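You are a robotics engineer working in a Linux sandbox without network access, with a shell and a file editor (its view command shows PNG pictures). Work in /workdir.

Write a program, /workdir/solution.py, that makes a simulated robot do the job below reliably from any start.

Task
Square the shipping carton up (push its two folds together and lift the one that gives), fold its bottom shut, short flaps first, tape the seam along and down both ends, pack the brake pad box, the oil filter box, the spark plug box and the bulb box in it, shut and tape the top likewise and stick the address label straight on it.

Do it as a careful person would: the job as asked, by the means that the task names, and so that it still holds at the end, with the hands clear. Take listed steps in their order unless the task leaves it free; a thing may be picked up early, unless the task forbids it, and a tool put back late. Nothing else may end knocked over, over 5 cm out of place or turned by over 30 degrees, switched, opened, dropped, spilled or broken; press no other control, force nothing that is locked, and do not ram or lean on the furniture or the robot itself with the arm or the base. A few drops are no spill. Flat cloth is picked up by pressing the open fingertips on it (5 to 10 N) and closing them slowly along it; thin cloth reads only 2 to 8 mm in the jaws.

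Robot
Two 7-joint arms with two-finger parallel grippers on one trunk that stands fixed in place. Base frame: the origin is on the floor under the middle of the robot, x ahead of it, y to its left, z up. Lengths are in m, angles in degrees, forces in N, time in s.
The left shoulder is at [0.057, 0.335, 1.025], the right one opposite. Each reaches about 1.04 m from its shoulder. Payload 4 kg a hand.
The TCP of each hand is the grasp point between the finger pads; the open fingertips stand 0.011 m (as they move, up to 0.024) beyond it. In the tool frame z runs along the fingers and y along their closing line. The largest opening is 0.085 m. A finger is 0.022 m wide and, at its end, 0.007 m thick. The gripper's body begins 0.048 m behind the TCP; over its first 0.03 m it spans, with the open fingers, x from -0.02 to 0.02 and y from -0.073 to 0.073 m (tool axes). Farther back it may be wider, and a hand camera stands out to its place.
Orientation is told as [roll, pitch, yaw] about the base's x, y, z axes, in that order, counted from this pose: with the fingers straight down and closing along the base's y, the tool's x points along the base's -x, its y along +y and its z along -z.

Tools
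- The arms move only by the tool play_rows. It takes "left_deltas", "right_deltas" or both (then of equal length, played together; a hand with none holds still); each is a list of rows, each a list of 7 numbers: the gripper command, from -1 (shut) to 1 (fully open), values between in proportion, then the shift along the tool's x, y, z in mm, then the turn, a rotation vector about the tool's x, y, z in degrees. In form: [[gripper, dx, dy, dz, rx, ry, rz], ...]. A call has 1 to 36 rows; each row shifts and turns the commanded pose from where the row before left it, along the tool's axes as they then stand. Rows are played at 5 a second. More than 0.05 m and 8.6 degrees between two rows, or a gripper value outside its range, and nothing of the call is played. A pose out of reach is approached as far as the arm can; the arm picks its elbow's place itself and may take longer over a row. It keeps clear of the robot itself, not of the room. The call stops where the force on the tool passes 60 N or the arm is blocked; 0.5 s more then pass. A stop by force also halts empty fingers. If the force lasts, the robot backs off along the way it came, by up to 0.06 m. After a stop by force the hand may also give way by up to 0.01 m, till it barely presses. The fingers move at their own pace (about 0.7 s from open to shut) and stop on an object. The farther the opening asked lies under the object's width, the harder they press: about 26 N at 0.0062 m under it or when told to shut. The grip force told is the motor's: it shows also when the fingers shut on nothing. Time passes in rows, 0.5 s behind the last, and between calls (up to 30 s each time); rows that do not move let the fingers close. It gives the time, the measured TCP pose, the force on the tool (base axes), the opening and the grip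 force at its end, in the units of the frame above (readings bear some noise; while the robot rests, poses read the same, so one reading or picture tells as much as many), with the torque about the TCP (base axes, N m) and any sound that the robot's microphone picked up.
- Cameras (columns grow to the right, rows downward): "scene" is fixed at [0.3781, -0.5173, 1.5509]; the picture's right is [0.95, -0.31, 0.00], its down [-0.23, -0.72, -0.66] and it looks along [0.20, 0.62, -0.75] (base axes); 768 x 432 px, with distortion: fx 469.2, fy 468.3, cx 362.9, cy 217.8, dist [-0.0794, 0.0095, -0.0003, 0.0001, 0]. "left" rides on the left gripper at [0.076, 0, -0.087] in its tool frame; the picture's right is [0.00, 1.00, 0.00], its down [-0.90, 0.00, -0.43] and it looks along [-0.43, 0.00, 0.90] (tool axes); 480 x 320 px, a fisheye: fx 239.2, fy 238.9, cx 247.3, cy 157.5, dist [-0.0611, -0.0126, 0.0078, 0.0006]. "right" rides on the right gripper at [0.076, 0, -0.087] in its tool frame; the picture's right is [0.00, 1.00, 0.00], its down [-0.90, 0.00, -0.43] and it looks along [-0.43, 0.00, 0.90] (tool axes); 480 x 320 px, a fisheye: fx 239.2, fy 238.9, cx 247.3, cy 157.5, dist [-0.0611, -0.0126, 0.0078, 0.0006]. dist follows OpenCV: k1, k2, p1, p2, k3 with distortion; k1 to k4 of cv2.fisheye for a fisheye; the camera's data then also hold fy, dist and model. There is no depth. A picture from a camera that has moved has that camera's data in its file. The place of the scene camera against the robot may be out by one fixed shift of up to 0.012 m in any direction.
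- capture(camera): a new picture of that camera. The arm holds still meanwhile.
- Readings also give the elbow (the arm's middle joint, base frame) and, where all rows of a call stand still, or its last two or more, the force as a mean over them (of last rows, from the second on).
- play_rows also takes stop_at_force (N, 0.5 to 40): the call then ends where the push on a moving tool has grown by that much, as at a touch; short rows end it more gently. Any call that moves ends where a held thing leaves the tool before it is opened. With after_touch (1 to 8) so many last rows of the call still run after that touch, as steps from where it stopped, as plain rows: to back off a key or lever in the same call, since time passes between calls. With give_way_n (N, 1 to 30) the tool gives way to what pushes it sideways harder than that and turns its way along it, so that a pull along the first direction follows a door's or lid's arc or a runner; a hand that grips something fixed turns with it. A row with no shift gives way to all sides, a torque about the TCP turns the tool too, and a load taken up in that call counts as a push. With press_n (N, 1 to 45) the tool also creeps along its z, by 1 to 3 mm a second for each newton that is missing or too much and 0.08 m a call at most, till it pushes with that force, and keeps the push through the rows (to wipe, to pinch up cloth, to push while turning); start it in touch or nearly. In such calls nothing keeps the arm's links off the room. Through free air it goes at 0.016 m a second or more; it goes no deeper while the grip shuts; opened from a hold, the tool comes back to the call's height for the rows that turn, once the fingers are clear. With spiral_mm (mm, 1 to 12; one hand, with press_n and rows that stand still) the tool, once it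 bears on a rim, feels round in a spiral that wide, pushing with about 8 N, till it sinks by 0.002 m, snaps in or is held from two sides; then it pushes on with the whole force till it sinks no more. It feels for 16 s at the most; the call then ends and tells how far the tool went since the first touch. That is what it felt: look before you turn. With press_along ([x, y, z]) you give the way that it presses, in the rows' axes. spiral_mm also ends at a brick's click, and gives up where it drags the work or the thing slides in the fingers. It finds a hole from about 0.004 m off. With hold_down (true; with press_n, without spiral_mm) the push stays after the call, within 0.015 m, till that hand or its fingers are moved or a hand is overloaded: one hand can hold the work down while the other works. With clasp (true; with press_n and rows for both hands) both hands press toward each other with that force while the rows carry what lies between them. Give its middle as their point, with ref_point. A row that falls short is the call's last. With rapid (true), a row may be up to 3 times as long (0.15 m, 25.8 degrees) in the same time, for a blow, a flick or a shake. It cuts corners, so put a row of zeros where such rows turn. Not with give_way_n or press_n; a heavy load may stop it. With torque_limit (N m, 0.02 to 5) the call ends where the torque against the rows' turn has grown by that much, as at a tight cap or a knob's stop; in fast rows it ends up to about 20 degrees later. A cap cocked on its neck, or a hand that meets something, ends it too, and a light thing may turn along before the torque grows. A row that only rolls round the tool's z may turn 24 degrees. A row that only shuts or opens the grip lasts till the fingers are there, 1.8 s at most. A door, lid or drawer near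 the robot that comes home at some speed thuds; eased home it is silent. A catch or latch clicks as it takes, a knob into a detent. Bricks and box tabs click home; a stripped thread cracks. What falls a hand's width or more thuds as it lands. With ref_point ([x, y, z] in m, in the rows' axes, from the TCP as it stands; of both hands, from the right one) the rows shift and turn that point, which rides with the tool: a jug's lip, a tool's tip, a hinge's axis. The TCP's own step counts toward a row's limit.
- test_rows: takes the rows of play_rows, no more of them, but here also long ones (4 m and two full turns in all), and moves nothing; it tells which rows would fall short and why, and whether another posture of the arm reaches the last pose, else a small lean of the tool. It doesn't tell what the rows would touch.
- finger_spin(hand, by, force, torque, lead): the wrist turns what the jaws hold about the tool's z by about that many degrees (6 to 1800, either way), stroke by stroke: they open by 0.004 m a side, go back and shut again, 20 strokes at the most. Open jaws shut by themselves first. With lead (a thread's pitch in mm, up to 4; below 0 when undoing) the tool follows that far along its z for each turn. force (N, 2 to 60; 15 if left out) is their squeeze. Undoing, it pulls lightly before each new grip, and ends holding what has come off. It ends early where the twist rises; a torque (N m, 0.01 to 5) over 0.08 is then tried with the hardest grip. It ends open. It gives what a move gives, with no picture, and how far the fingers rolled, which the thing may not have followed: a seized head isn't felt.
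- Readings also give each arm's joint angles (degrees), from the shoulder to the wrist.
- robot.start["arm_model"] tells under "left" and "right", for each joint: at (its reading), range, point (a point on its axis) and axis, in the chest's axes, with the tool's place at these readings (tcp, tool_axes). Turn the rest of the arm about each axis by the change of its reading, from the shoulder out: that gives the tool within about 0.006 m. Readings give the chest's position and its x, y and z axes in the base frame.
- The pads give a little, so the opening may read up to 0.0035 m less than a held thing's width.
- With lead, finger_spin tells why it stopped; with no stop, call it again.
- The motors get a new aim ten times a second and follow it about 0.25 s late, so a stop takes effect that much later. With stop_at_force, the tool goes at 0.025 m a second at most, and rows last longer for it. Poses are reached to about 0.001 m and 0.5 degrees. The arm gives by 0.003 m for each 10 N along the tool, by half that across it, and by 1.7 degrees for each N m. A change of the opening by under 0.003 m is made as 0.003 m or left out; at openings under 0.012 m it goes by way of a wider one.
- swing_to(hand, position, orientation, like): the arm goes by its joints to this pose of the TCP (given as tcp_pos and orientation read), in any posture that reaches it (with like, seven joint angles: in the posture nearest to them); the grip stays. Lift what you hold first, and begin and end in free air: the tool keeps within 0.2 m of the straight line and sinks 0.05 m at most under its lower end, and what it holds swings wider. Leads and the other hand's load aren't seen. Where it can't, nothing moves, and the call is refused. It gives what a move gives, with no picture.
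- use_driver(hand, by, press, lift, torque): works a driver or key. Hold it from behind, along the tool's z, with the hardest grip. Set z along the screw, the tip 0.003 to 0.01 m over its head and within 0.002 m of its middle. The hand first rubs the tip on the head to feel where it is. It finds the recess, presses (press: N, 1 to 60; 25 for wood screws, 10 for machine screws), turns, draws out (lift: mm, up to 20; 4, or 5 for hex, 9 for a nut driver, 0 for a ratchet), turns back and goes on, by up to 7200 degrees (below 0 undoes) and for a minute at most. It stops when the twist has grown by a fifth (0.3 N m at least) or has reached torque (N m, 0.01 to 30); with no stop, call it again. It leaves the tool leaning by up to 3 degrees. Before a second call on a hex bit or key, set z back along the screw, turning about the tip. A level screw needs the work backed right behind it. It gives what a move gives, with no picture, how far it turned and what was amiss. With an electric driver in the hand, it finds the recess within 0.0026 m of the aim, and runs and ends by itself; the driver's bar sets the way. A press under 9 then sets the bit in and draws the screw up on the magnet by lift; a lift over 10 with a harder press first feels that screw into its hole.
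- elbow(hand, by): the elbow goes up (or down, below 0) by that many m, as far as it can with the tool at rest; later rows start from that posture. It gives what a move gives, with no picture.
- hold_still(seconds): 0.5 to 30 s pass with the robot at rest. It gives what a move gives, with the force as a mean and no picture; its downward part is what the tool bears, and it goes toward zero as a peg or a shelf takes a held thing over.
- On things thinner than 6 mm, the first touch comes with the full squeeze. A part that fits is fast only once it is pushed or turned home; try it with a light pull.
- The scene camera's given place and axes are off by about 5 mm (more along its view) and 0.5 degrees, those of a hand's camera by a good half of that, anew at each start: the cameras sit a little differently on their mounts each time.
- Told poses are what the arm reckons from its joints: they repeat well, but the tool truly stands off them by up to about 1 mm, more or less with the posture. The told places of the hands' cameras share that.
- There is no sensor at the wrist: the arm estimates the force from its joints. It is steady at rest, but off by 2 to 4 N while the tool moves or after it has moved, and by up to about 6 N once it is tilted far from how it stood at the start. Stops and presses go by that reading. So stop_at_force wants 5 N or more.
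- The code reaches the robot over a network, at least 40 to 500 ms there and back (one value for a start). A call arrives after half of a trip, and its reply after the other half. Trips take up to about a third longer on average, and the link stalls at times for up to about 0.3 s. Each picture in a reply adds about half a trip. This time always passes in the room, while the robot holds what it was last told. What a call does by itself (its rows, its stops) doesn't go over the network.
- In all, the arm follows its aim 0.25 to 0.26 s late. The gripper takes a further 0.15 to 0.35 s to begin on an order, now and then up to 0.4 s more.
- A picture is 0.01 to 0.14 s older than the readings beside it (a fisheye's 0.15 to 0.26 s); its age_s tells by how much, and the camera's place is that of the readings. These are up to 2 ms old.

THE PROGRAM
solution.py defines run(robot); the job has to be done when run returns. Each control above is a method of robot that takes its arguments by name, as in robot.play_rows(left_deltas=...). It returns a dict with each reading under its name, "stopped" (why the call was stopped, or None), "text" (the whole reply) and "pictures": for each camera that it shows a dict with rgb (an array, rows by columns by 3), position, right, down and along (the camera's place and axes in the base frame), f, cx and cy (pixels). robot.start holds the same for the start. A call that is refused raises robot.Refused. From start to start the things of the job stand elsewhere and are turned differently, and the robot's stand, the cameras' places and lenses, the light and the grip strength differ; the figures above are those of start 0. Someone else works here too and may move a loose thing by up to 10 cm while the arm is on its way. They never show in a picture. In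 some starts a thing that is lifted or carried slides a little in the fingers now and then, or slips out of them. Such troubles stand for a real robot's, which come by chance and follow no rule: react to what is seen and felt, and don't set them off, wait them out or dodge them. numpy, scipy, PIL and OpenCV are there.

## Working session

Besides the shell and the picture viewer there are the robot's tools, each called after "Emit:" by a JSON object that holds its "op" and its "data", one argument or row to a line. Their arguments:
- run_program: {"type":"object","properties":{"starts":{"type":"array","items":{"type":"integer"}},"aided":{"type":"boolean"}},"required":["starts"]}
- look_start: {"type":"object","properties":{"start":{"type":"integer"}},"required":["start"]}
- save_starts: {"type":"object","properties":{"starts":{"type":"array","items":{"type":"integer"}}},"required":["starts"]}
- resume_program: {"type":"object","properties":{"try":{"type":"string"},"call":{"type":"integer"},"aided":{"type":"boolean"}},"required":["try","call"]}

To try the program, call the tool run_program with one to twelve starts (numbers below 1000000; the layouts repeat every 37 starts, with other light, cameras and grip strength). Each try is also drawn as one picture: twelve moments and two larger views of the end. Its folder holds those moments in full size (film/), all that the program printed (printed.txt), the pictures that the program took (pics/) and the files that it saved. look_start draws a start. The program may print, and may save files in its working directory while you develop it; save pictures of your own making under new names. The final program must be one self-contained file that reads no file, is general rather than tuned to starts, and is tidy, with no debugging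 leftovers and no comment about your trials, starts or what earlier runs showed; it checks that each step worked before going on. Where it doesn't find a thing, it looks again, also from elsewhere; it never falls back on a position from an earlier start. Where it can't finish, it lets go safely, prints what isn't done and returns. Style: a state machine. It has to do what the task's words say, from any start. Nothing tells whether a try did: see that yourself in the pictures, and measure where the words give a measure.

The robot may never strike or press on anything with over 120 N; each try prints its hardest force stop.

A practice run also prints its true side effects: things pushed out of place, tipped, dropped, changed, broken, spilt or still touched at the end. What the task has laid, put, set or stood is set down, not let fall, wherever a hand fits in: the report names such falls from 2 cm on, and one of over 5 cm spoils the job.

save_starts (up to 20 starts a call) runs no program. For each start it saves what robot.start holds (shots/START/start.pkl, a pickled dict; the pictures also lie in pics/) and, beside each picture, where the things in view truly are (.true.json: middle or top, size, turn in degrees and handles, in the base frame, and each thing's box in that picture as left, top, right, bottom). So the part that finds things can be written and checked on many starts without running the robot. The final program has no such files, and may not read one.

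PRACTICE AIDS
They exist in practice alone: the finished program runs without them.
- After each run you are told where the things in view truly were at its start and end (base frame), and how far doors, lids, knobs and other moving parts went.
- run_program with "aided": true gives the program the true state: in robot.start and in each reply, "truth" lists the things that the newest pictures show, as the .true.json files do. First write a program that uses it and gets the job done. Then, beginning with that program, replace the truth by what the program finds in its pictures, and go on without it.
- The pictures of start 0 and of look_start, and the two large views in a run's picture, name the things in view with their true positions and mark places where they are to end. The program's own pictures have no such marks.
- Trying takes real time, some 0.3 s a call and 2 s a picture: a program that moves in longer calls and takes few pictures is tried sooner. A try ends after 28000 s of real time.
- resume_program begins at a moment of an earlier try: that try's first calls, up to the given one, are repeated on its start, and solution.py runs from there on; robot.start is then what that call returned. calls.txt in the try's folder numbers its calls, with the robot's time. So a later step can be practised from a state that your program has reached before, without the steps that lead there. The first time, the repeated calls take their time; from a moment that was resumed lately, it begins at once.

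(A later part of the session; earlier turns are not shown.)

View /workdir/v/a.png

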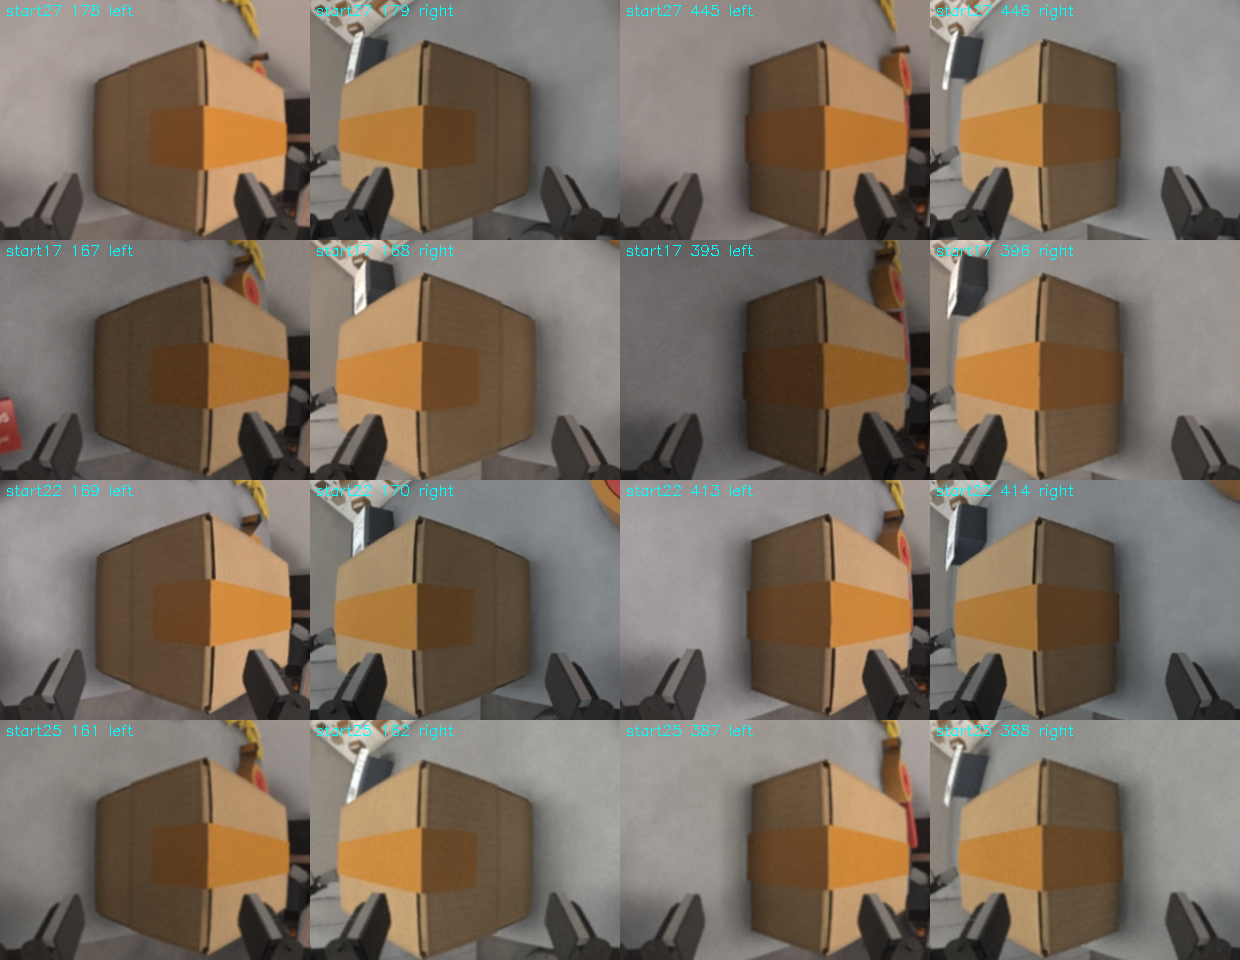

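Emit:
{"op": "run_program", "data": {
  "starts": [37,39,40,41,42,45,46,47,50,52,56,69],
  "aided": true
}}

```text
start 37: the program ran to its end; ended at 1059 s after 440 calls; force stops 0; side effects: none; picture: runs/067_start37/film.png
truly, at the start (base frame, m): brake pad box middle [0.487, 0.212, 0.755], turned -76.0 degrees; shipping carton inside top [0.568, 0.023, 0.818], turned -88.0 degrees; oil filter box middle [0.533, 0.332, 0.764], turned -80.0 degrees; spark plug box middle [0.593, 0.217, 0.753], turned -47.0 degrees; bulb box middle [0.612, 0.365, 0.759], turned -68.0 degrees; address label middle [0.765, 0.247, 0.815], turned -91.0 degrees; shipping carton back bottom flap middle [0.529, -0.129, 0.751], turned to 0.0 degrees (shut 90.0, open 0.0); shipping carton right bottom flap middle [0.534, -0.163, 0.744], turned to -0.0 degrees (shut 90.0, open 0.0); shipping carton front bottom flap middle [0.523, 0.021, 0.742], turned to 0.0 degrees (shut 90.0, open 0.0); shipping carton left bottom flap middle [0.526, 0.056, 0.748], turned to 0.0 degrees (shut 90.0, open 0.0); shipping carton back wall middle [0.615, -0.125, 0.751], turned to 178.0 degrees (shut 90.0, open 0.0); shipping carton right wall middle [0.616, -0.161, 0.744], turned to 2.0 degrees (shut 90.0, open 0.0); shipping carton left wall middle [0.608, 0.059, 0.748], turned to 2.0 degrees (shut 90.0, open 0.0); shipping carton back top flap middle [0.701, -0.122, 0.751], turned to 0.0 degrees (shut 90.0, open 0.0); label feeder middle [0.768, 0.247, 0.777], turned -91.0 degrees; shipping carton right top flap middle [0.699, -0.157, 0.744], turned to -0.0 degrees (shut 90.0, open 0.0)
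truly, at the end (base frame, m): shipping carton middle [0.62, -0.1, 0.79], turned -91.0 degrees; address label middle [0.586, -0.102, 0.84], turned 179.0 degrees; red tape gun middle [0.63, -0.42, 0.769], turned -3.0 degrees; shipping carton left top flap middle [0.544, -0.026, 0.834], turned to 90.0 degrees (shut 90.0, open 0.0); shipping carton back top flap middle [0.505, -0.099, 0.838], turned to 90.2 degrees (shut 90.0, open 0.0); shipping carton right wall middle [0.541, -0.211, 0.79], turned to 89.7 degrees (shut 90.0, open 0.0); shipping carton front top flap middle [0.582, -0.1, 0.838], turned to 90.3 degrees (shut 90.0, open 0.0); shipping carton right top flap middle [0.542, -0.173, 0.834], turned to 90.0 degrees (shut 90.0, open 0.0); shipping carton back wall middle [0.466, -0.098, 0.79], turned to 90.3 degrees (shut 90.0, open 0.0); label feeder middle [0.753, 0.247, 0.777], turned -91.0 degrees
truly, parts that move: shipping carton back bottom flap turns from 90 (shut) to 0 (open) degrees: 0 at the start, 0 to 90.3 on the way, 90 at the end; shipping carton right bottom flap turns from 90 (shut) to 0 (open) degrees: -0 at the start, -0 to 94.7 on the way, 89.7 at the end; shipping carton front bottom flap turns from 90 (shut) to 0 (open) degrees: 0 at the start, 0 to 90.3 on the way, 90 at the end; shipping carton left bottom flap turns from 90 (shut) to 0 (open) degrees: 0 at the start, 0 to 103.9 on the way, 89.7 at the end; shipping carton back wall turns from 90 (shut) to 0 (open) degrees: 178 at the start, 46.8 to 178 on the way, 90.3 at the end; shipping carton right wall turns from 90 (shut) to 0 (open) degrees: 2 at the start, 2 to 133.2 on the way, 89.7 at the end; shipping carton left wall turns from 90 (shut) to 0 (open) degrees: 2 at the start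, 2 to 133.2 on the way, 89.7 at the end; shipping carton back top flap turns from 90 (shut) to 0 (open) degrees: 0 at the start, -0.2 to 90.3 on the way, 90.2 at the end
take_box: the brake pad box is not where it was

start 39: the program ran to its end; ended at 894 s after 452 calls; force stops 0; side effects: none; picture: runs/067_start39/film.png
truly, at the start (base frame, m): brake pad box middle [0.496, 0.225, 0.755], turned -107.0 degrees; shipping carton inside top [0.566, 0.011, 0.818], turned -91.0 degrees; oil filter box middle [0.508, 0.333, 0.764], turned -103.0 degrees; spark plug box middle [0.605, 0.235, 0.753], turned -106.0 degrees; bulb box middle [0.597, 0.342, 0.759], turned -81.0 degrees; address label middle [0.758, 0.217, 0.815], turned -120.0 degrees; shipping carton front bottom flap middle [0.522, 0.012, 0.742], turned to 0.0 degrees (shut 90.0, open 0.0); shipping carton back bottom flap middle [0.519, -0.138, 0.751], turned to 0.0 degrees (shut 90.0, open 0.0); shipping carton left bottom flap middle [0.526, 0.047, 0.748], turned to 0.0 degrees (shut 90.0, open 0.0); shipping carton right bottom flap middle [0.522, -0.173, 0.744], turned to -0.0 degrees (shut 90.0, open 0.0); shipping carton left wall middle [0.609, 0.045, 0.748], turned to 2.0 degrees (shut 90.0, open 0.0); shipping carton back wall middle [0.605, -0.14, 0.751], turned to 178.0 degrees (shut 90.0, open 0.0); shipping carton right wall middle [0.605, -0.175, 0.744], turned to 2.0 degrees (shut 90.0, open 0.0); shipping carton left top flap middle [0.691, 0.044, 0.748], turned to 0.0 degrees (shut 90.0, open 0.0); shipping carton front top flap middle [0.694, 0.009, 0.742], turned to 0.0 degrees (shut 90.0, open 0.0); label feeder middle [0.76, 0.215, 0.777], turned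 -120.0 degrees
truly, at the end (base frame, m): shipping carton middle [0.619, -0.105, 0.79], turned -91.0 degrees; address label middle [0.582, -0.105, 0.84], turned 179.0 degrees; red tape gun middle [0.63, -0.417, 0.769], turned 24.0 degrees; shipping carton left top flap middle [0.544, -0.03, 0.834], turned to 90.0 degrees (shut 90.0, open 0.0); shipping carton back top flap middle [0.504, -0.104, 0.838], turned to 90.2 degrees (shut 90.0, open 0.0); shipping carton front top flap middle [0.581, -0.104, 0.838], turned to 90.3 degrees (shut 90.0, open 0.0); shipping carton right wall middle [0.541, -0.216, 0.79], turned to 89.9 degrees (shut 90.0, open 0.0); shipping carton right top flap middle [0.542, -0.178, 0.834], turned to 90.0 degrees (shut 90.0, open 0.0); shipping carton back wall middle [0.466, -0.103, 0.79], turned to 90.1 degrees (shut 90.0, open 0.0); label feeder middle [0.748, 0.218, 0.777], turned -121.0 degrees
truly, parts that move: shipping carton front bottom flap turns from 90 (shut) to 0 (open) degrees: 0 at the start, 0 to 90.3 on the way, 90 at the end; shipping carton back bottom flap turns from 90 (shut) to 0 (open) degrees: 0 at the start, 0 to 90.3 on the way, 90 at the end; shipping carton left bottom flap turns from 90 (shut) to 0 (open) degrees: 0 at the start, 0 to 104 on the way, 89.7 at the end; shipping carton right bottom flap turns from 90 (shut) to 0 (open) degrees: -0 at the start, -0 to 95.4 on the way, 89.7 at the end; shipping carton left wall turns from 90 (shut) to 0 (open) degrees: 2 at the start, 2 to 133 on the way, 89.9 at the end; shipping carton back wall turns from 90 (shut) to 0 (open) degrees: 178 at the start, 47 to 178 on the way, 90.1 at the end; shipping carton right wall turns from 90 (shut) to 0 (open) degrees: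 2 at the start, 2 to 133 on the way, 89.9 at the end; shipping carton left top flap turns from 90 (shut) to 0 (open) degrees: 0 at the start, 0 to 108.6 on the way, 90 at the end
take_gun: the tape gun slipped out of the fingers
put_gun_back: the tape gun slipped out of the fingers

start 40: the program ran to its end; ended at 650 s after 336 calls; force stops 0; side effects: none; picture: runs/067_start40/film.png
truly, at the start (base frame, m): brake pad box middle [0.515, 0.213, 0.755], turned 115.0 degrees; shipping carton inside top [0.57, 0.016, 0.818], turned -89.0 degrees; oil filter box middle [0.515, 0.36, 0.764], turned -137.0 degrees; spark plug box middle [0.626, 0.199, 0.753], turned 84.0 degrees; bulb box middle [0.602, 0.309, 0.759], turned -85.0 degrees; address label middle [0.764, 0.286, 0.815], turned -90.0 degrees; shipping carton back bottom flap middle [0.529, -0.134, 0.751], turned to 0.0 degrees (shut 90.0, open 0.0); shipping carton right bottom flap middle [0.534, -0.17, 0.744], turned to -0.0 degrees (shut 90.0, open 0.0); shipping carton front bottom flap middle [0.526, 0.015, 0.742], turned to 0.0 degrees (shut 90.0, open 0.0); shipping carton left bottom flap middle [0.529, 0.051, 0.748], turned to 0.0 degrees (shut 90.0, open 0.0); shipping carton back wall middle [0.616, -0.133, 0.751], turned to 178.0 degrees (shut 90.0, open 0.0); shipping carton right wall middle [0.616, -0.168, 0.744], turned to 2.0 degrees (shut 90.0, open 0.0); shipping carton left wall middle [0.612, 0.052, 0.748], turned to 2.0 degrees (shut 90.0, open 0.0); shipping carton back top flap middle [0.702, -0.131, 0.751], turned to 0.0 degrees (shut 90.0, open 0.0); shipping carton right top flap middle [0.699, -0.166, 0.744], turned to -0.0 degrees (shut 90.0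, open 0.0); shipping carton front top flap middle [0.699, 0.019, 0.742], turned to 0.0 degrees (shut 90.0, open 0.0)
truly, at the end (base frame, m): shipping carton middle [0.583, -0.013, 0.79], turned -90.0 degrees; brake pad box middle [0.515, 0.213, 0.755], turned 115.0 degrees; oil filter box middle [0.474, -0.026, 0.77], turned 1.0 degrees; spark plug box middle [0.626, 0.199, 0.753], turned 84.0 degrees; bulb box middle [0.68, 0.304, 0.759], turned -88.0 degrees; address label middle [0.764, 0.286, 0.815], turned -90.0 degrees; shipping carton right top flap middle [0.506, -0.125, 0.872], turned to 0.0 degrees (shut 90.0, open 0.0); label feeder middle [0.767, 0.286, 0.777], turned -90.0 degrees; shipping carton left top flap middle [0.506, 0.099, 0.872], turned to -0.0 degrees (shut 90.0, open 0.0); shipping carton right wall middle [0.506, -0.125, 0.79], turned to 89.9 degrees (shut 90.0, open 0.0); shipping carton back top flap middle [0.43, -0.013, 0.876], turned to 0.9 degrees (shut 90.0, open 0.0); shipping carton front top flap middle [0.583, -0.013, 0.876], turned to 0.3 degrees (shut 90.0, open 0.0); shipping carton left wall middle [0.506, 0.099, 0.79], turned to 89.9 degrees (shut 90.0, open 0.0); carton leaflet middle [0.965, 0.241, 0.873], turned -88.0 degrees; shipping carton back wall middle [0.429, -0.013, 0.79], turned to 90.1 degrees (shut 90.0, open 0.0); shipping carton left bottom flap middle [0.506, 0.061, 0.746], turned to 89.9 degrees (shut 90.0, open 0.0)
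truly, parts that move: shipping carton back bottom flap turns from 90 (shut) to 0 (open) degrees: 0 at the start, 0 to 90.3 on the way, 90.2 at the end; shipping carton right bottom flap turns from 90 (shut) to 0 (open) degrees: -0 at the start, -0 to 94.4 on the way, 89.9 at the end; shipping carton front bottom flap turns from 90 (shut) to 0 (open) degrees: 0 at the start, 0 to 90.3 on the way, 90.2 at the end; shipping carton left bottom flap turns from 90 (shut) to 0 (open) degrees: 0 at the start, 0 to 104.8 on the way, 89.9 at the end; shipping carton back wall turns from 90 (shut) to 0 (open) degrees: 178 at the start, 47.3 to 178 on the way, 90.1 at the end; shipping carton right wall turns from 90 (shut) to 0 (open) degrees: 2 at the start, 2 to 132.7 on the way, 89.9 at the end; shipping carton left wall turns from 90 (shut) to 0 (open) degrees: 2 at the start, 2 to 132.7 on the way, 89.9 at the end; shipping carton back top flap turns from 90 (shut) to 0 (open) degrees: 0 at the start, 0 to 1.9 on the way, 0.9 at the end
take_box: the bulb box is not where it was
take_box: the bulb box is not to be seen
take_box: the bulb box is not to be seen
take_box: the bulb box is not to be seen
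take_box: the bulb box is not to be seen
take_box: the bulb box is not to be seen
take_box: the bulb box is not to be seen
Not done: the job from the step "take box" on.

start 41: the program ran to its end; ended at 1031 s after 446 calls; force stops 0; side effects: none; picture: runs/067_start41/film.png
truly, at the start (base frame, m): brake pad box middle [0.567, 0.215, 0.755], turned -112.0 degrees; shipping carton inside top [0.622, 0.01, 0.818], turned -90.0 degrees; oil filter box middle [0.578, 0.342, 0.764], turned -110.0 degrees; spark plug box middle [0.677, 0.233, 0.753], turned 41.0 degrees; bulb box middle [0.663, 0.345, 0.759], turned -76.0 degrees; address label middle [0.829, 0.204, 0.815], turned -68.0 degrees; shipping carton back bottom flap middle [0.578, -0.14, 0.751], turned to 0.0 degrees (shut 90.0, open 0.0); shipping carton right bottom flap middle [0.582, -0.175, 0.744], turned to -0.0 degrees (shut 90.0, open 0.0); shipping carton front bottom flap middle [0.578, 0.01, 0.742], turned to 0.0 degrees (shut 90.0, open 0.0); shipping carton left bottom flap middle [0.582, 0.045, 0.748], turned to 0.0 degrees (shut 90.0, open 0.0); shipping carton back wall middle [0.664, -0.14, 0.751], turned to 178.0 degrees (shut 90.0, open 0.0); shipping carton right wall middle [0.664, -0.175, 0.744], turned to 2.0 degrees (shut 90.0, open 0.0); shipping carton left wall middle [0.665, 0.045, 0.748], turned to 2.0 degrees (shut 90.0, open 0.0); shipping carton back top flap middle [0.751, -0.14, 0.751], turned to 0.0 degrees (shut 90.0, open 0.0); door middle [0.051, 0.522, 0.999], turned to 0.0 degrees (shut 0.0, open 100.0)
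truly, at the end (base frame, m): shipping carton middle [0.666, -0.09, 0.79], turned -90.0 degrees; address label middle [0.628, -0.094, 0.84], turned 179.0 degrees; red tape gun middle [0.747, -0.378, 0.769], turned 19.0 degrees; shipping carton left top flap middle [0.589, -0.016, 0.834], turned to 90.0 degrees (shut 90.0, open 0.0); shipping carton back top flap middle [0.55, -0.09, 0.838], turned to 90.2 degrees (shut 90.0, open 0.0); shipping carton left wall middle [0.589, 0.022, 0.79], turned to 89.9 degrees (shut 90.0, open 0.0); shipping carton right wall middle [0.588, -0.202, 0.79], turned to 89.9 degrees (shut 90.0, open 0.0); shipping carton front top flap middle [0.627, -0.09, 0.838], turned to 90.3 degrees (shut 90.0, open 0.0); shipping carton right top flap middle [0.588, -0.164, 0.834], turned to 90.0 degrees (shut 90.0, open 0.0); shipping carton back wall middle [0.512, -0.09, 0.79], turned to 90.1 degrees (shut 90.0, open 0.0); polishing cloth middle [1.023, -0.451, 0.757], its own corners [[0.996, -0.309, 0.741], [1.003, -0.431, 0.741], [0.96, -0.571, 0.741], [1.118, -0.551, 0.741]], 33% lying open; label feeder middle [0.818, 0.203, 0.777], turned -68.0 degrees
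truly, parts that move: shipping carton back bottom flap turns from 90 (shut) to 0 (open) degrees: 0 at the start, 0 to 90.3 on the way, 90 at the end; shipping carton right bottom flap turns from 90 (shut) to 0 (open) degrees: -0 at the start, -0 to 95.7 on the way, 89.7 at the end; shipping carton front bottom flap turns from 90 (shut) to 0 (open) degrees: 0 at the start, 0 to 90.3 on the way, 90 at the end; shipping carton left bottom flap turns from 90 (shut) to 0 (open) degrees: 0 at the start, 0 to 105.4 on the way, 89.7 at the end; shipping carton back wall turns from 90 (shut) to 0 (open) degrees: 178 at the start, 46.4 to 178 on the way, 90.1 at the end; shipping carton right wall turns from 90 (shut) to 0 (open) degrees: 2 at the start, 2 to 133.6 on the way, 89.9 at the end; shipping carton left wall turns from 90 (shut) to 0 (open) degrees: 2 at the start, 2 to 133.6 on the way, 89.9 at the end; shipping carton back top flap turns from 90 (shut) to 0 (open) degrees: 0 at the start, -0.5 to 90.3 on the way, 90.2 at the end
take_box: the spark plug box is not where it was

start 42: the program ran to its end; ended at 987 s after 420 calls; force stops 0; side effects: none; picture: runs/067_start42/film.png
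truly, at the start (base frame, m): shipping carton middle [0.615, 0.01, 0.742], turned -90.0 degrees; brake pad box middle [0.491, 0.229, 0.755], turned 143.0 degrees; shipping carton inside top [0.572, 0.01, 0.818], turned -90.0 degrees; oil filter box middle [0.52, 0.335, 0.764], turned -102.0 degrees; spark plug box middle [0.605, 0.215, 0.753], turned -90.0 degrees; bulb box middle [0.61, 0.335, 0.759], turned -81.0 degrees; address label middle [0.762, 0.255, 0.815], turned -90.0 degrees; shipping carton back bottom flap middle [0.528, -0.14, 0.751], turned to 0.0 degrees (shut 90.0, open 0.0); shipping carton right bottom flap middle [0.532, -0.175, 0.744], turned to -0.0 degrees (shut 90.0, open 0.0); shipping carton front bottom flap middle [0.528, 0.01, 0.742], turned to 0.0 degrees (shut 90.0, open 0.0); shipping carton back wall middle [0.614, -0.14, 0.751], turned to 178.0 degrees (shut 90.0, open 0.0); shipping carton left bottom flap middle [0.532, 0.045, 0.748], turned to 0.0 degrees (shut 90.0, open 0.0); shipping carton right wall middle [0.614, -0.175, 0.744], turned to 2.0 degrees (shut 90.0, open 0.0); label feeder middle [0.765, 0.255, 0.777], turned -90.0 degrees; shipping carton left wall middle [0.615, 0.045, 0.748], turned to 2.0 degrees (shut 90.0, open 0.0); shipping carton back top flap middle [0.701, -0.14, 0.751], turned to 0.0 degrees (shut 90.0, open 0.0)
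truly, at the end (base frame, m): shipping carton middle [0.623, -0.08, 0.79], turned -90.0 degrees; address label middle [0.587, -0.081, 0.84], turned 179.0 degrees; red tape gun middle [0.642, -0.393, 0.769], turned 0.0 degrees; shipping carton left top flap middle [0.546, -0.006, 0.834], turned to 90.0 degrees (shut 90.0, open 0.0); shipping carton back top flap middle [0.507, -0.08, 0.838], turned to 90.2 degrees (shut 90.0, open 0.0); shipping carton right wall middle [0.545, -0.192, 0.79], turned to 89.9 degrees (shut 90.0, open 0.0); shipping carton right top flap middle [0.546, -0.153, 0.834], turned to 90.0 degrees (shut 90.0, open 0.0); shipping carton front top flap middle [0.584, -0.08, 0.838], turned to 90.3 degrees (shut 90.0, open 0.0); shipping carton back wall middle [0.469, -0.079, 0.79], turned to 90.1 degrees (shut 90.0, open 0.0); label feeder middle [0.753, 0.255, 0.777], turned -90.0 degrees
truly, parts that move: shipping carton back bottom flap turns from 90 (shut) to 0 (open) degrees: 0 at the start, 0 to 90.3 on the way, 90 at the end; shipping carton right bottom flap turns from 90 (shut) to 0 (open) degrees: -0 at the start, -0 to 93.5 on the way, 89.7 at the end; shipping carton front bottom flap turns from 90 (shut) to 0 (open) degrees: 0 at the start, 0 to 90.3 on the way, 90 at the end; shipping carton back wall turns from 90 (shut) to 0 (open) degrees: 178 at the start, 47.6 to 178 on the way, 90.1 at the end; shipping carton left bottom flap turns from 90 (shut) to 0 (open) degrees: 0 at the start, 0 to 104.5 on the way, 89.7 at the end; shipping carton right wall turns from 90 (shut) to 0 (open) degrees: 2 at the start, 2 to 132.4 on the way, 89.9 at the end; shipping carton left wall turns from 90 (shut) to 0 (open) degrees: 2 at the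 start, 2 to 132.4 on the way, 89.9 at the end; shipping carton back top flap turns from 90 (shut) to 0 (open) degrees: 0 at the start, -0.7 to 90.3 on the way, 90.2 at the end

start 45: the program ran to its end; ended at 1001 s after 410 calls; force stops 0; side effects: none; picture: runs/067_start45/film.png
truly, at the start (base frame, m): shipping carton middle [0.624, 0.095, 0.742], turned -90.0 degrees; brake pad box middle [0.543, 0.268, 0.755], turned -85.0 degrees; shipping carton inside top [0.582, 0.096, 0.818], turned -90.0 degrees; oil filter box middle [0.585, 0.394, 0.764], turned -110.0 degrees; spark plug box middle [0.671, 0.281, 0.753], turned 4.0 degrees; bulb box middle [0.66, 0.372, 0.759], turned -81.0 degrees; address label middle [0.818, 0.257, 0.815], turned -80.0 degrees; shipping carton back bottom flap middle [0.537, -0.054, 0.751], turned to 0.0 degrees (shut 90.0, open 0.0); shipping carton back wall middle [0.623, -0.055, 0.751], turned to 178.0 degrees (shut 90.0, open 0.0); shipping carton front bottom flap middle [0.538, 0.096, 0.742], turned to 0.0 degrees (shut 90.0, open 0.0); shipping carton left bottom flap middle [0.542, 0.131, 0.748], turned to 0.0 degrees (shut 90.0, open 0.0); shipping carton back top flap middle [0.71, -0.055, 0.751], turned to 0.0 degrees (shut 90.0, open 0.0); shipping carton left wall middle [0.625, 0.13, 0.748], turned to 2.0 degrees (shut 90.0, open 0.0); shipping carton front top flap middle [0.711, 0.095, 0.742], turned to 0.0 degrees (shut 90.0, open 0.0); shipping carton left top flap middle [0.707, 0.13, 0.748], turned to 0.0 degrees (shut 90.0, open 0.0); red tape gun middle [0.677, -0.323, 0.769], turned -5.0 degrees
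truly, at the end (base frame, m): shipping carton middle [0.665, -0.037, 0.79], turned -90.0 degrees; address label middle [0.628, -0.039, 0.84], turned 180.0 degrees; red tape gun middle [0.681, -0.322, 0.769], turned -5.0 degrees; shipping carton left top flap middle [0.589, 0.037, 0.834], turned to 90.0 degrees (shut 90.0, open 0.0); shipping carton right wall middle [0.588, -0.149, 0.79], turned to 89.8 degrees (shut 90.0, open 0.0); shipping carton right top flap middle [0.588, -0.11, 0.834], turned to 89.9 degrees (shut 90.0, open 0.0); shipping carton back top flap middle [0.55, -0.037, 0.838], turned to 90.2 degrees (shut 90.0, open 0.0); shipping carton left wall middle [0.589, 0.075, 0.79], turned to 89.8 degrees (shut 90.0, open 0.0); shipping carton front top flap middle [0.627, -0.037, 0.838], turned to 90.3 degrees (shut 90.0, open 0.0); shipping carton back wall middle [0.511, -0.036, 0.79], turned to 90.2 degrees (shut 90.0, open 0.0); label feeder middle [0.808, 0.257, 0.777], turned -80.0 degrees
truly, parts that move: shipping carton back bottom flap turns from 90 (shut) to 0 (open) degrees: 0 at the start, 0 to 90.3 on the way, 90 at the end; shipping carton back wall turns from 90 (shut) to 0 (open) degrees: 178 at the start, 46.8 to 178 on the way, 90.2 at the end; shipping carton front bottom flap turns from 90 (shut) to 0 (open) degrees: 0 at the start, 0 to 90.3 on the way, 90 at the end; shipping carton left bottom flap turns from 90 (shut) to 0 (open) degrees: 0 at the start, 0 to 104.5 on the way, 89.7 at the end; shipping carton back top flap turns from 90 (shut) to 0 (open) degrees: 0 at the start, -0.9 to 90.3 on the way, 90.2 at the end; shipping carton left wall turns from 90 (shut) to 0 (open) degrees: 2 at the start, 2 to 133.2 on the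 way, 89.8 at the end; shipping carton front top flap turns from 90 (shut) to 0 (open) degrees: 0 at the start, -1.3 to 90.3 on the way, 90.3 at the end; shipping carton left top flap turns from 90 (shut) to 0 (open) degrees: 0 at the start, 0 to 108.2 on the way, 90 at the end

start 46: the program ran to its end; ended at 912 s after 431 calls; force stops 0; side effects: none; picture: runs/067_start46/film.png
truly, at the start (base frame, m): shipping carton middle [0.586, 0.041, 0.742], turned -96.0 degrees; brake pad box middle [0.507, 0.235, 0.755], turned -69.0 degrees; shipping carton inside top [0.544, 0.045, 0.818], turned -96.0 degrees; oil filter box middle [0.509, 0.357, 0.764], turned -127.0 degrees; spark plug box middle [0.609, 0.214, 0.753], turned 168.0 degrees; bulb box middle [0.606, 0.368, 0.759], turned -118.0 degrees; address label middle [0.778, 0.213, 0.815], turned -120.0 degrees; shipping carton back bottom flap middle [0.484, -0.099, 0.751], turned to 0.0 degrees (shut 90.0, open 0.0); shipping carton right bottom flap middle [0.484, -0.134, 0.744], turned to -0.0 degrees (shut 90.0, open 0.0); shipping carton front bottom flap middle [0.5, 0.05, 0.742], turned to 0.0 degrees (shut 90.0, open 0.0); shipping carton left bottom flap middle [0.508, 0.085, 0.748], turned to 0.0 degrees (shut 90.0, open 0.0); shipping carton back wall middle [0.57, -0.108, 0.751], turned to 178.0 degrees (shut 90.0, open 0.0); shipping carton right wall middle [0.566, -0.143, 0.744], turned to 2.0 degrees (shut 90.0, open 0.0); shipping carton left wall middle [0.59, 0.076, 0.748], turned to 2.0 degrees (shut 90.0, open 0.0); shipping carton back top flap middle [0.656, -0.117, 0.751], turned to 0.0 degrees (shut 90.0, open 0.0); shipping carton right top flap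 middle [0.648, -0.152, 0.744], turned to -0.0 degrees (shut 90.0, open 0.0)
truly, at the end (base frame, m): shipping carton middle [0.622, -0.086, 0.79], turned -90.0 degrees; address label middle [0.586, -0.086, 0.84], turned 179.0 degrees; red tape gun middle [0.67, -0.365, 0.769], turned -20.0 degrees; shipping carton right wall middle [0.544, -0.197, 0.79], turned to 89.8 degrees (shut 90.0, open 0.0); shipping carton right top flap middle [0.545, -0.159, 0.834], turned to 90.0 degrees (shut 90.0, open 0.0); shipping carton left top flap middle [0.546, -0.012, 0.834], turned to 90.0 degrees (shut 90.0, open 0.0); shipping carton back top flap middle [0.507, -0.085, 0.838], turned to 90.2 degrees (shut 90.0, open 0.0); shipping carton front top flap middle [0.584, -0.086, 0.838], turned to 90.3 degrees (shut 90.0, open 0.0); shipping carton back wall middle [0.468, -0.085, 0.79], turned to 90.2 degrees (shut 90.0, open 0.0); label feeder middle [0.769, 0.215, 0.777], turned -120.0 degrees; polishing cloth middle [0.973, -0.451, 0.757], its own corners [[0.946, -0.309, 0.741], [0.953, -0.431, 0.741], [0.91, -0.571, 0.741], [1.068, -0.551, 0.741]], 33% lying open
truly, parts that move: shipping carton back bottom flap turns from 90 (shut) to 0 (open) degrees: 0 at the start, 0 to 90.3 on the way, 90 at the end; shipping carton right bottom flap turns from 90 (shut) to 0 (open) degrees: -0 at the start, -0 to 95.2 on the way, 89.7 at the end; shipping carton front bottom flap turns from 90 (shut) to 0 (open) degrees: 0 at the start, 0 to 90.3 on the way, 90 at the end; shipping carton left bottom flap turns from 90 (shut) to 0 (open) degrees: 0 at the start, 0 to 104.7 on the way, 89.7 at the end; shipping carton back wall turns from 90 (shut) to 0 (open) degrees: 178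 at the start, 47.1 to 178 on the way, 90.2 at the end; shipping carton right wall turns from 90 (shut) to 0 (open) degrees: 2 at the start, 2 to 132.9 on the way, 89.8 at the end; shipping carton left wall turns from 90 (shut) to 0 (open) degrees: 2 at the start, 2 to 132.9 on the way, 89.8 at the end; shipping carton back top flap turns from 90 (shut) to 0 (open) degrees: 0 at the start, -0.2 to 90.3 on the way, 90.2 at the end

start 47: the program ran to its end; ended at 858 s after 441 calls; force stops 0; side effects: none; picture: runs/067_start47/film.png
truly, at the start (base frame, m): brake pad box middle [0.515, 0.215, 0.755], turned -90.0 degrees; shipping carton inside top [0.572, 0.01, 0.818], turned -90.0 degrees; oil filter box middle [0.52, 0.335, 0.764], turned -102.0 degrees; spark plug box middle [0.605, 0.215, 0.753], turned -90.0 degrees; bulb box middle [0.61, 0.335, 0.759], turned -81.0 degrees; address label middle [0.762, 0.255, 0.815], turned -90.0 degrees; shipping carton back bottom flap middle [0.528, -0.14, 0.751], turned to 0.0 degrees (shut 90.0, open 0.0); shipping carton right bottom flap middle [0.532, -0.175, 0.744], turned to -0.0 degrees (shut 90.0, open 0.0); shipping carton front bottom flap middle [0.528, 0.01, 0.742], turned to 0.0 degrees (shut 90.0, open 0.0); shipping carton back wall middle [0.614, -0.14, 0.751], turned to 178.0 degrees (shut 90.0, open 0.0); shipping carton left bottom flap middle [0.532, 0.045, 0.748], turned to 0.0 degrees (shut 90.0, open 0.0); shipping carton right wall middle [0.614, -0.175, 0.744], turned to 2.0 degrees (shut 90.0, open 0.0); shipping carton left wall middle [0.615, 0.045, 0.748], turned to 2.0 degrees (shut 90.0, open 0.0); label feeder middle [0.765, 0.255, 0.777], turned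 -90.0 degrees; shipping carton back top flap middle [0.701, -0.14, 0.751], turned to 0.0 degrees (shut 90.0, open 0.0)
truly, at the end (base frame, m): shipping carton middle [0.618, -0.082, 0.79], turned -90.0 degrees; address label middle [0.582, -0.085, 0.84], turned -180.0 degrees; red tape gun middle [0.645, -0.394, 0.769], turned 0.0 degrees; shipping carton left top flap middle [0.542, -0.008, 0.834], turned to 90.0 degrees (shut 90.0, open 0.0); shipping carton back top flap middle [0.502, -0.082, 0.838], turned to 90.2 degrees (shut 90.0, open 0.0); shipping carton right wall middle [0.54, -0.193, 0.79], turned to 89.6 degrees (shut 90.0, open 0.0); shipping carton right top flap middle [0.54, -0.155, 0.834], turned to 90.0 degrees (shut 90.0, open 0.0); shipping carton front top flap middle [0.58, -0.081, 0.838], turned to 90.3 degrees (shut 90.0, open 0.0); shipping carton back wall middle [0.464, -0.081, 0.79], turned to 90.4 degrees (shut 90.0, open 0.0); label feeder middle [0.75, 0.255, 0.777], turned -89.0 degrees
truly, parts that move: shipping carton back bottom flap turns from 90 (shut) to 0 (open) degrees: 0 at the start, 0 to 90.3 on the way, 90 at the end; shipping carton right bottom flap turns from 90 (shut) to 0 (open) degrees: -0 at the start, -0 to 93.9 on the way, 89.7 at the end; shipping carton front bottom flap turns from 90 (shut) to 0 (open) degrees: 0 at the start, 0 to 90.3 on the way, 90 at the end; shipping carton back wall turns from 90 (shut) to 0 (open) degrees: 178 at the start, 47 to 178 on the way, 90.4 at the end; shipping carton left bottom flap turns from 90 (shut) to 0 (open) degrees: 0 at the start, 0 to 105 on the way, 89.7 at the end; shipping carton right wall turns from 90 (shut) to 0 (open) degrees: 2 at the start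, 2 to 133 on the way, 89.6 at the end; shipping carton left wall turns from 90 (shut) to 0 (open) degrees: 2 at the start, 2 to 133 on the way, 89.6 at the end; shipping carton back top flap turns from 90 (shut) to 0 (open) degrees: 0 at the start, -0.2 to 90.3 on the way, 90.2 at the end
put_gun_back: stopped (right hand): the held thing left the tool; the commanded pose is now the measured one

start 50: the program ran to its end; ended at 842 s after 414 calls; force stops 0; side effects: pk gun on the floor; picture: runs/067_start50/film.png
truly, at the start (base frame, m): brake pad box middle [0.539, 0.234, 0.755], turned -45.0 degrees; shipping carton inside top [0.602, 0.035, 0.818], turned -94.0 degrees; oil filter box middle [0.569, 0.355, 0.764], turned -72.0 degrees; spark plug box middle [0.646, 0.238, 0.753], turned -91.0 degrees; bulb box middle [0.655, 0.356, 0.759], turned -89.0 degrees; address label middle [0.819, 0.282, 0.815], turned -73.0 degrees; shipping carton back bottom flap middle [0.548, -0.112, 0.751], turned to 0.0 degrees (shut 90.0, open 0.0); shipping carton right bottom flap middle [0.55, -0.147, 0.744], turned to -0.0 degrees (shut 90.0, open 0.0); shipping carton front bottom flap middle [0.558, 0.038, 0.742], turned to 0.0 degrees (shut 90.0, open 0.0); shipping carton back wall middle [0.634, -0.117, 0.751], turned to 178.0 degrees (shut 90.0, open 0.0); shipping carton left bottom flap middle [0.564, 0.073, 0.748], turned to 0.0 degrees (shut 90.0, open 0.0); shipping carton right wall middle [0.632, -0.153, 0.744], turned to 2.0 degrees (shut 90.0, open 0.0); shipping carton left wall middle [0.646, 0.067, 0.748], turned to 2.0 degrees (shut 90.0, open 0.0); shipping carton back top flap middle [0.72, -0.123, 0.751], turned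 to 0.0 degrees (shut 90.0, open 0.0); shipping carton right top flap middle [0.714, -0.158, 0.744], turned to -0.0 degrees (shut 90.0, open 0.0); shipping carton front top flap middle [0.73, 0.027, 0.742], turned to 0.0 degrees (shut 90.0, open 0.0)
truly, at the end (base frame, m): shipping carton middle [0.664, 0.0, 0.79], turned -41.0 degrees; oil filter box middle [0.604, -0.093, 0.77], turned 50.0 degrees; address label middle [0.819, 0.282, 0.815], turned -73.0 degrees; shipping carton left top flap middle [0.558, -0.01, 0.836], turned to 87.2 degrees (shut 90.0, open 0.0); shipping carton front top flap middle [0.644, -0.022, 0.861], turned to 52.2 degrees (shut 90.0, open 0.0); shipping carton back top flap middle [0.583, -0.094, 0.862], turned to 50.5 degrees (shut 90.0, open 0.0); shipping carton left wall middle [0.529, 0.015, 0.79], turned to 89.8 degrees (shut 90.0, open 0.0); shipping carton right top flap middle [0.669, -0.106, 0.836], turned to 87.1 degrees (shut 90.0, open 0.0); shipping carton back wall middle [0.564, -0.116, 0.79], turned to 90.2 degrees (shut 90.0, open 0.0); shipping carton right wall middle [0.698, -0.131, 0.79], turned to 89.8 degrees (shut 90.0, open 0.0); shipping carton right bottom flap middle [0.669, -0.106, 0.745], turned to 89.7 degrees (shut 90.0, open 0.0); label feeder middle [0.821, 0.283, 0.777], turned -73.0 degrees
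truly, parts that move: shipping carton back bottom flap turns from 90 (shut) to 0 (open) degrees: 0 at the start, 0 to 90.3 on the way, 90 at the end; shipping carton right bottom flap turns from 90 (shut) to 0 (open) degrees: -0 at the start, -0 to 94.7 on the way, 89.7 at the end; shipping carton front bottom flap turns from 90 (shut) to 0 (open) degrees: 0 at the start, 0 to 90.3 on the way, 90 at the end; shipping carton back wall turns from 90 (shut) to 0 (open) degrees: 178 at the start, 46.7 to 178 on the way, 90.2 at the end; shipping carton left bottom flap turns from 90 (shut) to 0 (open) degrees: 0 at the start, 0 to 104.2 on the way, 89.7 at the end; shipping carton right wall turns from 90 (shut) to 0 (open) degrees: 2 at the start, 2 to 133.3 on the way, 89.8 at the end; shipping carton left wall turns from 90 (shut) to 0 (open) degrees: 2 at the start, 2 to 133.3 on the way, 89.8 at the end; shipping carton back top flap turns from 90 (shut) to 0 (open) degrees: 0 at the start, -1.5 to 90.3 on the way, 50.5 at the end
put_gun_back: the tape gun slipped out of the fingers
take_gun: the tape gun is not to be seen
take_gun: the tape gun is not to be seen
take_gun: the tape gun is not to be seen
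take_gun: the tape gun is not to be seen
take_gun: the tape gun is not to be seen
take_gun: the tape gun is not to be seen
take_gun: the tape gun is not to be seen
Not done: the job from the step "take gun" on.

start 52: the program ran to its end; ended at 822 s after 414 calls; force stops 0; side effects: none; picture: runs/067_start52/film.png
truly, at the start (base frame, m): shipping carton middle [0.611, -0.008, 0.742], turned -87.0 degrees; brake pad box middle [0.556, 0.201, 0.755], turned 25.0 degrees; shipping carton inside top [0.569, -0.01, 0.818], turned -87.0 degrees; oil filter box middle [0.57, 0.352, 0.764], turned -89.0 degrees; spark plug box middle [0.665, 0.231, 0.753], turned -59.0 degrees; bulb box middle [0.652, 0.336, 0.759], turned -74.0 degrees; address label middle [0.827, 0.231, 0.815], turned -100.0 degrees; shipping carton back bottom flap middle [0.532, -0.162, 0.751], turned to 0.0 degrees (shut 90.0, open 0.0); shipping carton front bottom flap middle [0.525, -0.013, 0.742], turned to 0.0 degrees (shut 90.0, open 0.0); shipping carton left bottom flap middle [0.527, 0.023, 0.748], turned to 0.0 degrees (shut 90.0, open 0.0); shipping carton right bottom flap middle [0.538, -0.197, 0.744], turned to -0.0 degrees (shut 90.0, open 0.0); shipping carton back wall middle [0.619, -0.158, 0.751], turned to 178.0 degrees (shut 90.0, open 0.0); shipping carton left wall middle [0.609, 0.027, 0.748], turned to 2.0 degrees (shut 90.0, open 0.0); shipping carton right wall middle [0.62, -0.193, 0.744], turned to 2.0 degrees (shut 90.0, open 0.0); shipping carton back top flap middle [0.705, -0.153, 0.751], turned to 0.0 degrees (shut 90.0, open 0.0); shipping carton left top flap middle [0.691, 0.031, 0.748], turned to 0.0 degrees (shut 90.0,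 open 0.0)
truly, at the end (base frame, m): shipping carton middle [0.671, -0.068, 0.79], turned -90.0 degrees; address label middle [0.635, -0.072, 0.84], turned 180.0 degrees; red tape gun middle [0.741, -0.352, 0.769], turned -4.0 degrees; shipping carton left top flap middle [0.595, 0.006, 0.834], turned to 90.0 degrees (shut 90.0, open 0.0); shipping carton right wall middle [0.594, -0.18, 0.79], turned to 89.9 degrees (shut 90.0, open 0.0); shipping carton right top flap middle [0.594, -0.142, 0.834], turned to 90.0 degrees (shut 90.0, open 0.0); shipping carton back top flap middle [0.556, -0.068, 0.838], turned to 90.2 degrees (shut 90.0, open 0.0); shipping carton left wall middle [0.595, 0.044, 0.79], turned to 89.9 degrees (shut 90.0, open 0.0); shipping carton front top flap middle [0.633, -0.068, 0.838], turned to 90.3 degrees (shut 90.0, open 0.0); shipping carton back wall middle [0.518, -0.068, 0.79], turned to 90.1 degrees (shut 90.0, open 0.0); label feeder middle [0.814, 0.233, 0.777], turned -100.0 degrees; polishing cloth middle [1.023, -0.451, 0.757], its own corners [[0.996, -0.309, 0.741], [1.003, -0.431, 0.741], [0.96, -0.571, 0.741], [1.118, -0.551, 0.741]], 33% lying open
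truly, parts that move: shipping carton back bottom flap turns from 90 (shut) to 0 (open) degrees: 0 at the start, 0 to 90.3 on the way, 90 at the end; shipping carton front bottom flap turns from 90 (shut) to 0 (open) degrees: 0 at the start, 0 to 90.3 on the way, 90 at the end; shipping carton left bottom flap turns from 90 (shut) to 0 (open) degrees: 0 at the start, 0 to 105.1 on the way, 89.7 at the end; shipping carton right bottom flap turns from 90 (shut) to 0 (open) degrees: -0 at the start, -0 to 96.4 on the way, 89.7 at the end; shipping carton back wall turns from 90 (shut) to 0 (open) degrees: 178 at the start, 46.4 to 178 on the way, 90.1 at the end; shipping carton left wall turns from 90 (shut) to 0 (open) degrees: 2 at the start, 2 to 133.6 on the way, 89.9 at the end; shipping carton right wall turns from 90 (shut) to 0 (open) degrees: 2 at the start, 2 to 133.6 on the way, 89.9 at the end; shipping carton back top flap turns from 90 (shut) to 0 (open) degrees: 0 at the start, -1.1 to 90.3 on the way, 90.2 at the end

start 56: the program ran to its end; ended at 832 s after 419 calls; force stops 0; side effects: none; picture: runs/067_start56/film.png
truly, at the start (base frame, m): shipping carton middle [0.569, -0.016, 0.742], turned -88.0 degrees; brake pad box middle [0.503, 0.234, 0.755], turned 28.0 degrees; shipping carton inside top [0.527, -0.018, 0.818], turned -88.0 degrees; oil filter box middle [0.524, 0.347, 0.764], turned -110.0 degrees; spark plug box middle [0.599, 0.184, 0.753], turned -106.0 degrees; bulb box middle [0.606, 0.337, 0.759], turned -71.0 degrees; address label middle [0.768, 0.211, 0.815], turned -118.0 degrees; shipping carton back bottom flap middle [0.489, -0.17, 0.751], turned to 0.0 degrees (shut 90.0, open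 0.0); shipping carton back wall middle [0.575, -0.166, 0.751], turned to 178.0 degrees (shut 90.0, open 0.0); shipping carton right bottom flap middle [0.494, -0.205, 0.744], turned to -0.0 degrees (shut 90.0, open 0.0); shipping carton right wall middle [0.576, -0.201, 0.744], turned to 2.0 degrees (shut 90.0, open 0.0); shipping carton back top flap middle [0.661, -0.162, 0.751], turned to 0.0 degrees (shut 90.0, open 0.0); shipping carton front bottom flap middle [0.482, -0.02, 0.742], turned to 0.0 degrees (shut 90.0, open 0.0); shipping carton right top flap middle [0.659, -0.198, 0.744], turned to -0.0 degrees (shut 90.0, open 0.0); shipping carton left bottom flap middle [0.485, 0.015, 0.748], turned to 0.0 degrees (shut 90.0, open 0.0); shipping carton left wall middle [0.567, 0.019, 0.748], turned to 2.0 degrees (shut 90.0, open 0.0)
truly, at the end (base frame, m): shipping carton middle [0.628, -0.077, 0.79], turned -90.0 degrees; address label middle [0.591, -0.08, 0.84], turned 180.0 degrees; red tape gun middle [0.709, -0.35, 0.769], turned 10.0 degrees; shipping carton left top flap middle [0.551, -0.003, 0.834], turned to 90.0 degrees (shut 90.0, open 0.0); shipping carton right wall middle [0.551, -0.188, 0.79], turned to 89.9 degrees (shut 90.0, open 0.0); shipping carton right top flap middle [0.551, -0.15, 0.834], turned to 90.0 degrees (shut 90.0, open 0.0); shipping carton back top flap middle [0.512, -0.076, 0.838], turned to 90.2 degrees (shut 90.0, open 0.0); shipping carton left wall middle [0.551, 0.035, 0.79], turned to 89.9 degrees (shut 90.0, open 0.0); shipping carton front top flap middle [0.59, -0.077, 0.838], turned to 90.3 degrees (shut 90.0, open 0.0); shipping carton back wall middle [0.474, -0.076, 0.79], turned to 90.1 degrees (shut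 90.0, open 0.0); polishing cloth middle [0.973, -0.451, 0.757], its own corners [[0.946, -0.309, 0.741], [0.953, -0.431, 0.741], [0.91, -0.571, 0.741], [1.068, -0.551, 0.741]], 33% lying open; label feeder middle [0.758, 0.215, 0.777], turned -118.0 degrees; green work shorts middle [0.951, -0.116, 0.77], its own corners (two of the hem, then the upper outer ends) [[0.902, -0.107, 0.741], [0.906, -0.218, 0.741], [1.024, -0.239, 0.744], [1.048, -0.098, 0.743]], the middle of its top edge [0.974, -0.196, 0.741], 19% lying open
truly, parts that move: shipping carton back bottom flap turns from 90 (shut) to 0 (open) degrees: 0 at the start, 0 to 90.3 on the way, 90 at the end; shipping carton back wall turns from 90 (shut) to 0 (open) degrees: 178 at the start, 46.7 to 178 on the way, 90.1 at the end; shipping carton right bottom flap turns from 90 (shut) to 0 (open) degrees: -0 at the start, -0 to 95.9 on the way, 89.7 at the end; shipping carton right wall turns from 90 (shut) to 0 (open) degrees: 2 at the start, 2 to 133.3 on the way, 89.9 at the end; shipping carton back top flap turns from 90 (shut) to 0 (open) degrees: 0 at the start, -0.3 to 90.3 on the way, 90.2 at the end; shipping carton front bottom flap turns from 90 (shut) to 0 (open) degrees: 0 at the start, 0 to 90.3 on the way, 90 at the end; shipping carton right top flap turns from 90 (shut) to 0 (open) degrees: -0 at the start, -0 to 91.1 on the way, 90 at the end; shipping carton left bottom flap turns from 90 (shut) to 0 (open) degrees: 0 at the start, 0 to 104.6 on the way, 89.7 at the end

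start 69: the program ran to its end; ended at 948 s after 439 calls; force stops 0; side effects: none; picture: runs/067_start69/film.png
truly, at the start (base frame, m): brake pad box middle [0.64, 0.22, 0.755], turned 91.0 degrees; shipping carton inside top [0.649, 0.027, 0.818], turned -100.0 degrees; oil filter box middle [0.615, 0.332, 0.764], turned -112.0 degrees; spark plug box middle [0.722, 0.204, 0.753], turned -71.0 degrees; bulb box middle [0.719, 0.377, 0.759], turned -81.0 degrees; address label middle [0.861, 0.202, 0.815], turned -108.0 degrees; shipping carton back bottom flap middle [0.58, -0.113, 0.751], turned to 0.0 degrees (shut 90.0, open 0.0); shipping carton right bottom flap middle [0.577, -0.148, 0.744], turned to -0.0 degrees (shut 90.0, open 0.0); shipping carton back wall middle [0.665, -0.128, 0.751], turned to 178.0 degrees (shut 90.0, open 0.0); shipping carton right wall middle [0.658, -0.163, 0.744], turned to 2.0 degrees (shut 90.0, open 0.0); shipping carton front bottom flap middle [0.606, 0.035, 0.742], turned to 0.0 degrees (shut 90.0, open 0.0); shipping carton right top flap middle [0.74, -0.177, 0.744], turned to -0.0 degrees (shut 90.0, open 0.0); shipping carton back top flap middle [0.75, -0.143, 0.751], turned to 0.0 degrees (shut 90.0, open 0.0); shipping carton left bottom flap middle [0.616, 0.069, 0.748], turned to 0.0 degrees (shut 90.0, open 0.0); shipping carton left wall middle [0.697, 0.054, 0.748], turned to 2.0 degrees (shut 90.0, open 0.0); red tape gun middle [0.73, -0.393, 0.769], turned 9.0 degrees
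truly, at the end (base frame, m): shipping carton middle [0.717, -0.1, 0.79], turned -91.0 degrees; address label middle [0.682, -0.1, 0.84], turned 180.0 degrees; red tape gun middle [0.735, -0.391, 0.769], turned 9.0 degrees; shipping carton left top flap middle [0.641, -0.025, 0.834], turned to 90.0 degrees (shut 90.0, open 0.0); shipping carton right wall middle [0.639, -0.211, 0.79], turned to 89.8 degrees (shut 90.0, open 0.0); shipping carton back top flap middle [0.601, -0.099, 0.838], turned to 90.2 degrees (shut 90.0, open 0.0); shipping carton right top flap middle [0.639, -0.173, 0.834], turned to 90.0 degrees (shut 90.0, open 0.0); shipping carton left wall middle [0.641, 0.013, 0.79], turned to 89.8 degrees (shut 90.0, open 0.0); shipping carton front top flap middle [0.679, -0.099, 0.838], turned to 90.3 degrees (shut 90.0, open 0.0); shipping carton back wall middle [0.563, -0.098, 0.79], turned to 90.2 degrees (shut 90.0, open 0.0); label feeder middle [0.851, 0.206, 0.777], turned -106.0 degrees
truly, parts that move: shipping carton back bottom flap turns from 90 (shut) to 0 (open) degrees: 0 at the start, 0 to 90.3 on the way, 90 at the end; shipping carton right bottom flap turns from 90 (shut) to 0 (open) degrees: -0 at the start, -0 to 91.1 on the way, 89.7 at the end; shipping carton back wall turns from 90 (shut) to 0 (open) degrees: 178 at the start, 47 to 178 on the way, 90.2 at the end; shipping carton right wall turns from 90 (shut) to 0 (open) degrees: 2 at the start, 2 to 133 on the way, 89.8 at the end; shipping carton front bottom flap turns from 90 (shut) to 0 (open) degrees: 0 at the start, 0 to 90.3 on the way, 90 at the end; shipping carton right top flap turns from 90 (shut) to 0 (open) degrees: -0 at the start, -0 to 91.5 on the way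, 90 at the end; shipping carton back top flap turns from 90 (shut) to 0 (open) degrees: 0 at the start, -0.3 to 90.3 on the way, 90.2 at the end; shipping carton left bottom flap turns from 90 (shut) to 0 (open) degrees: 0 at the start, 0 to 103.8 on the way, 89.7 at the end
```

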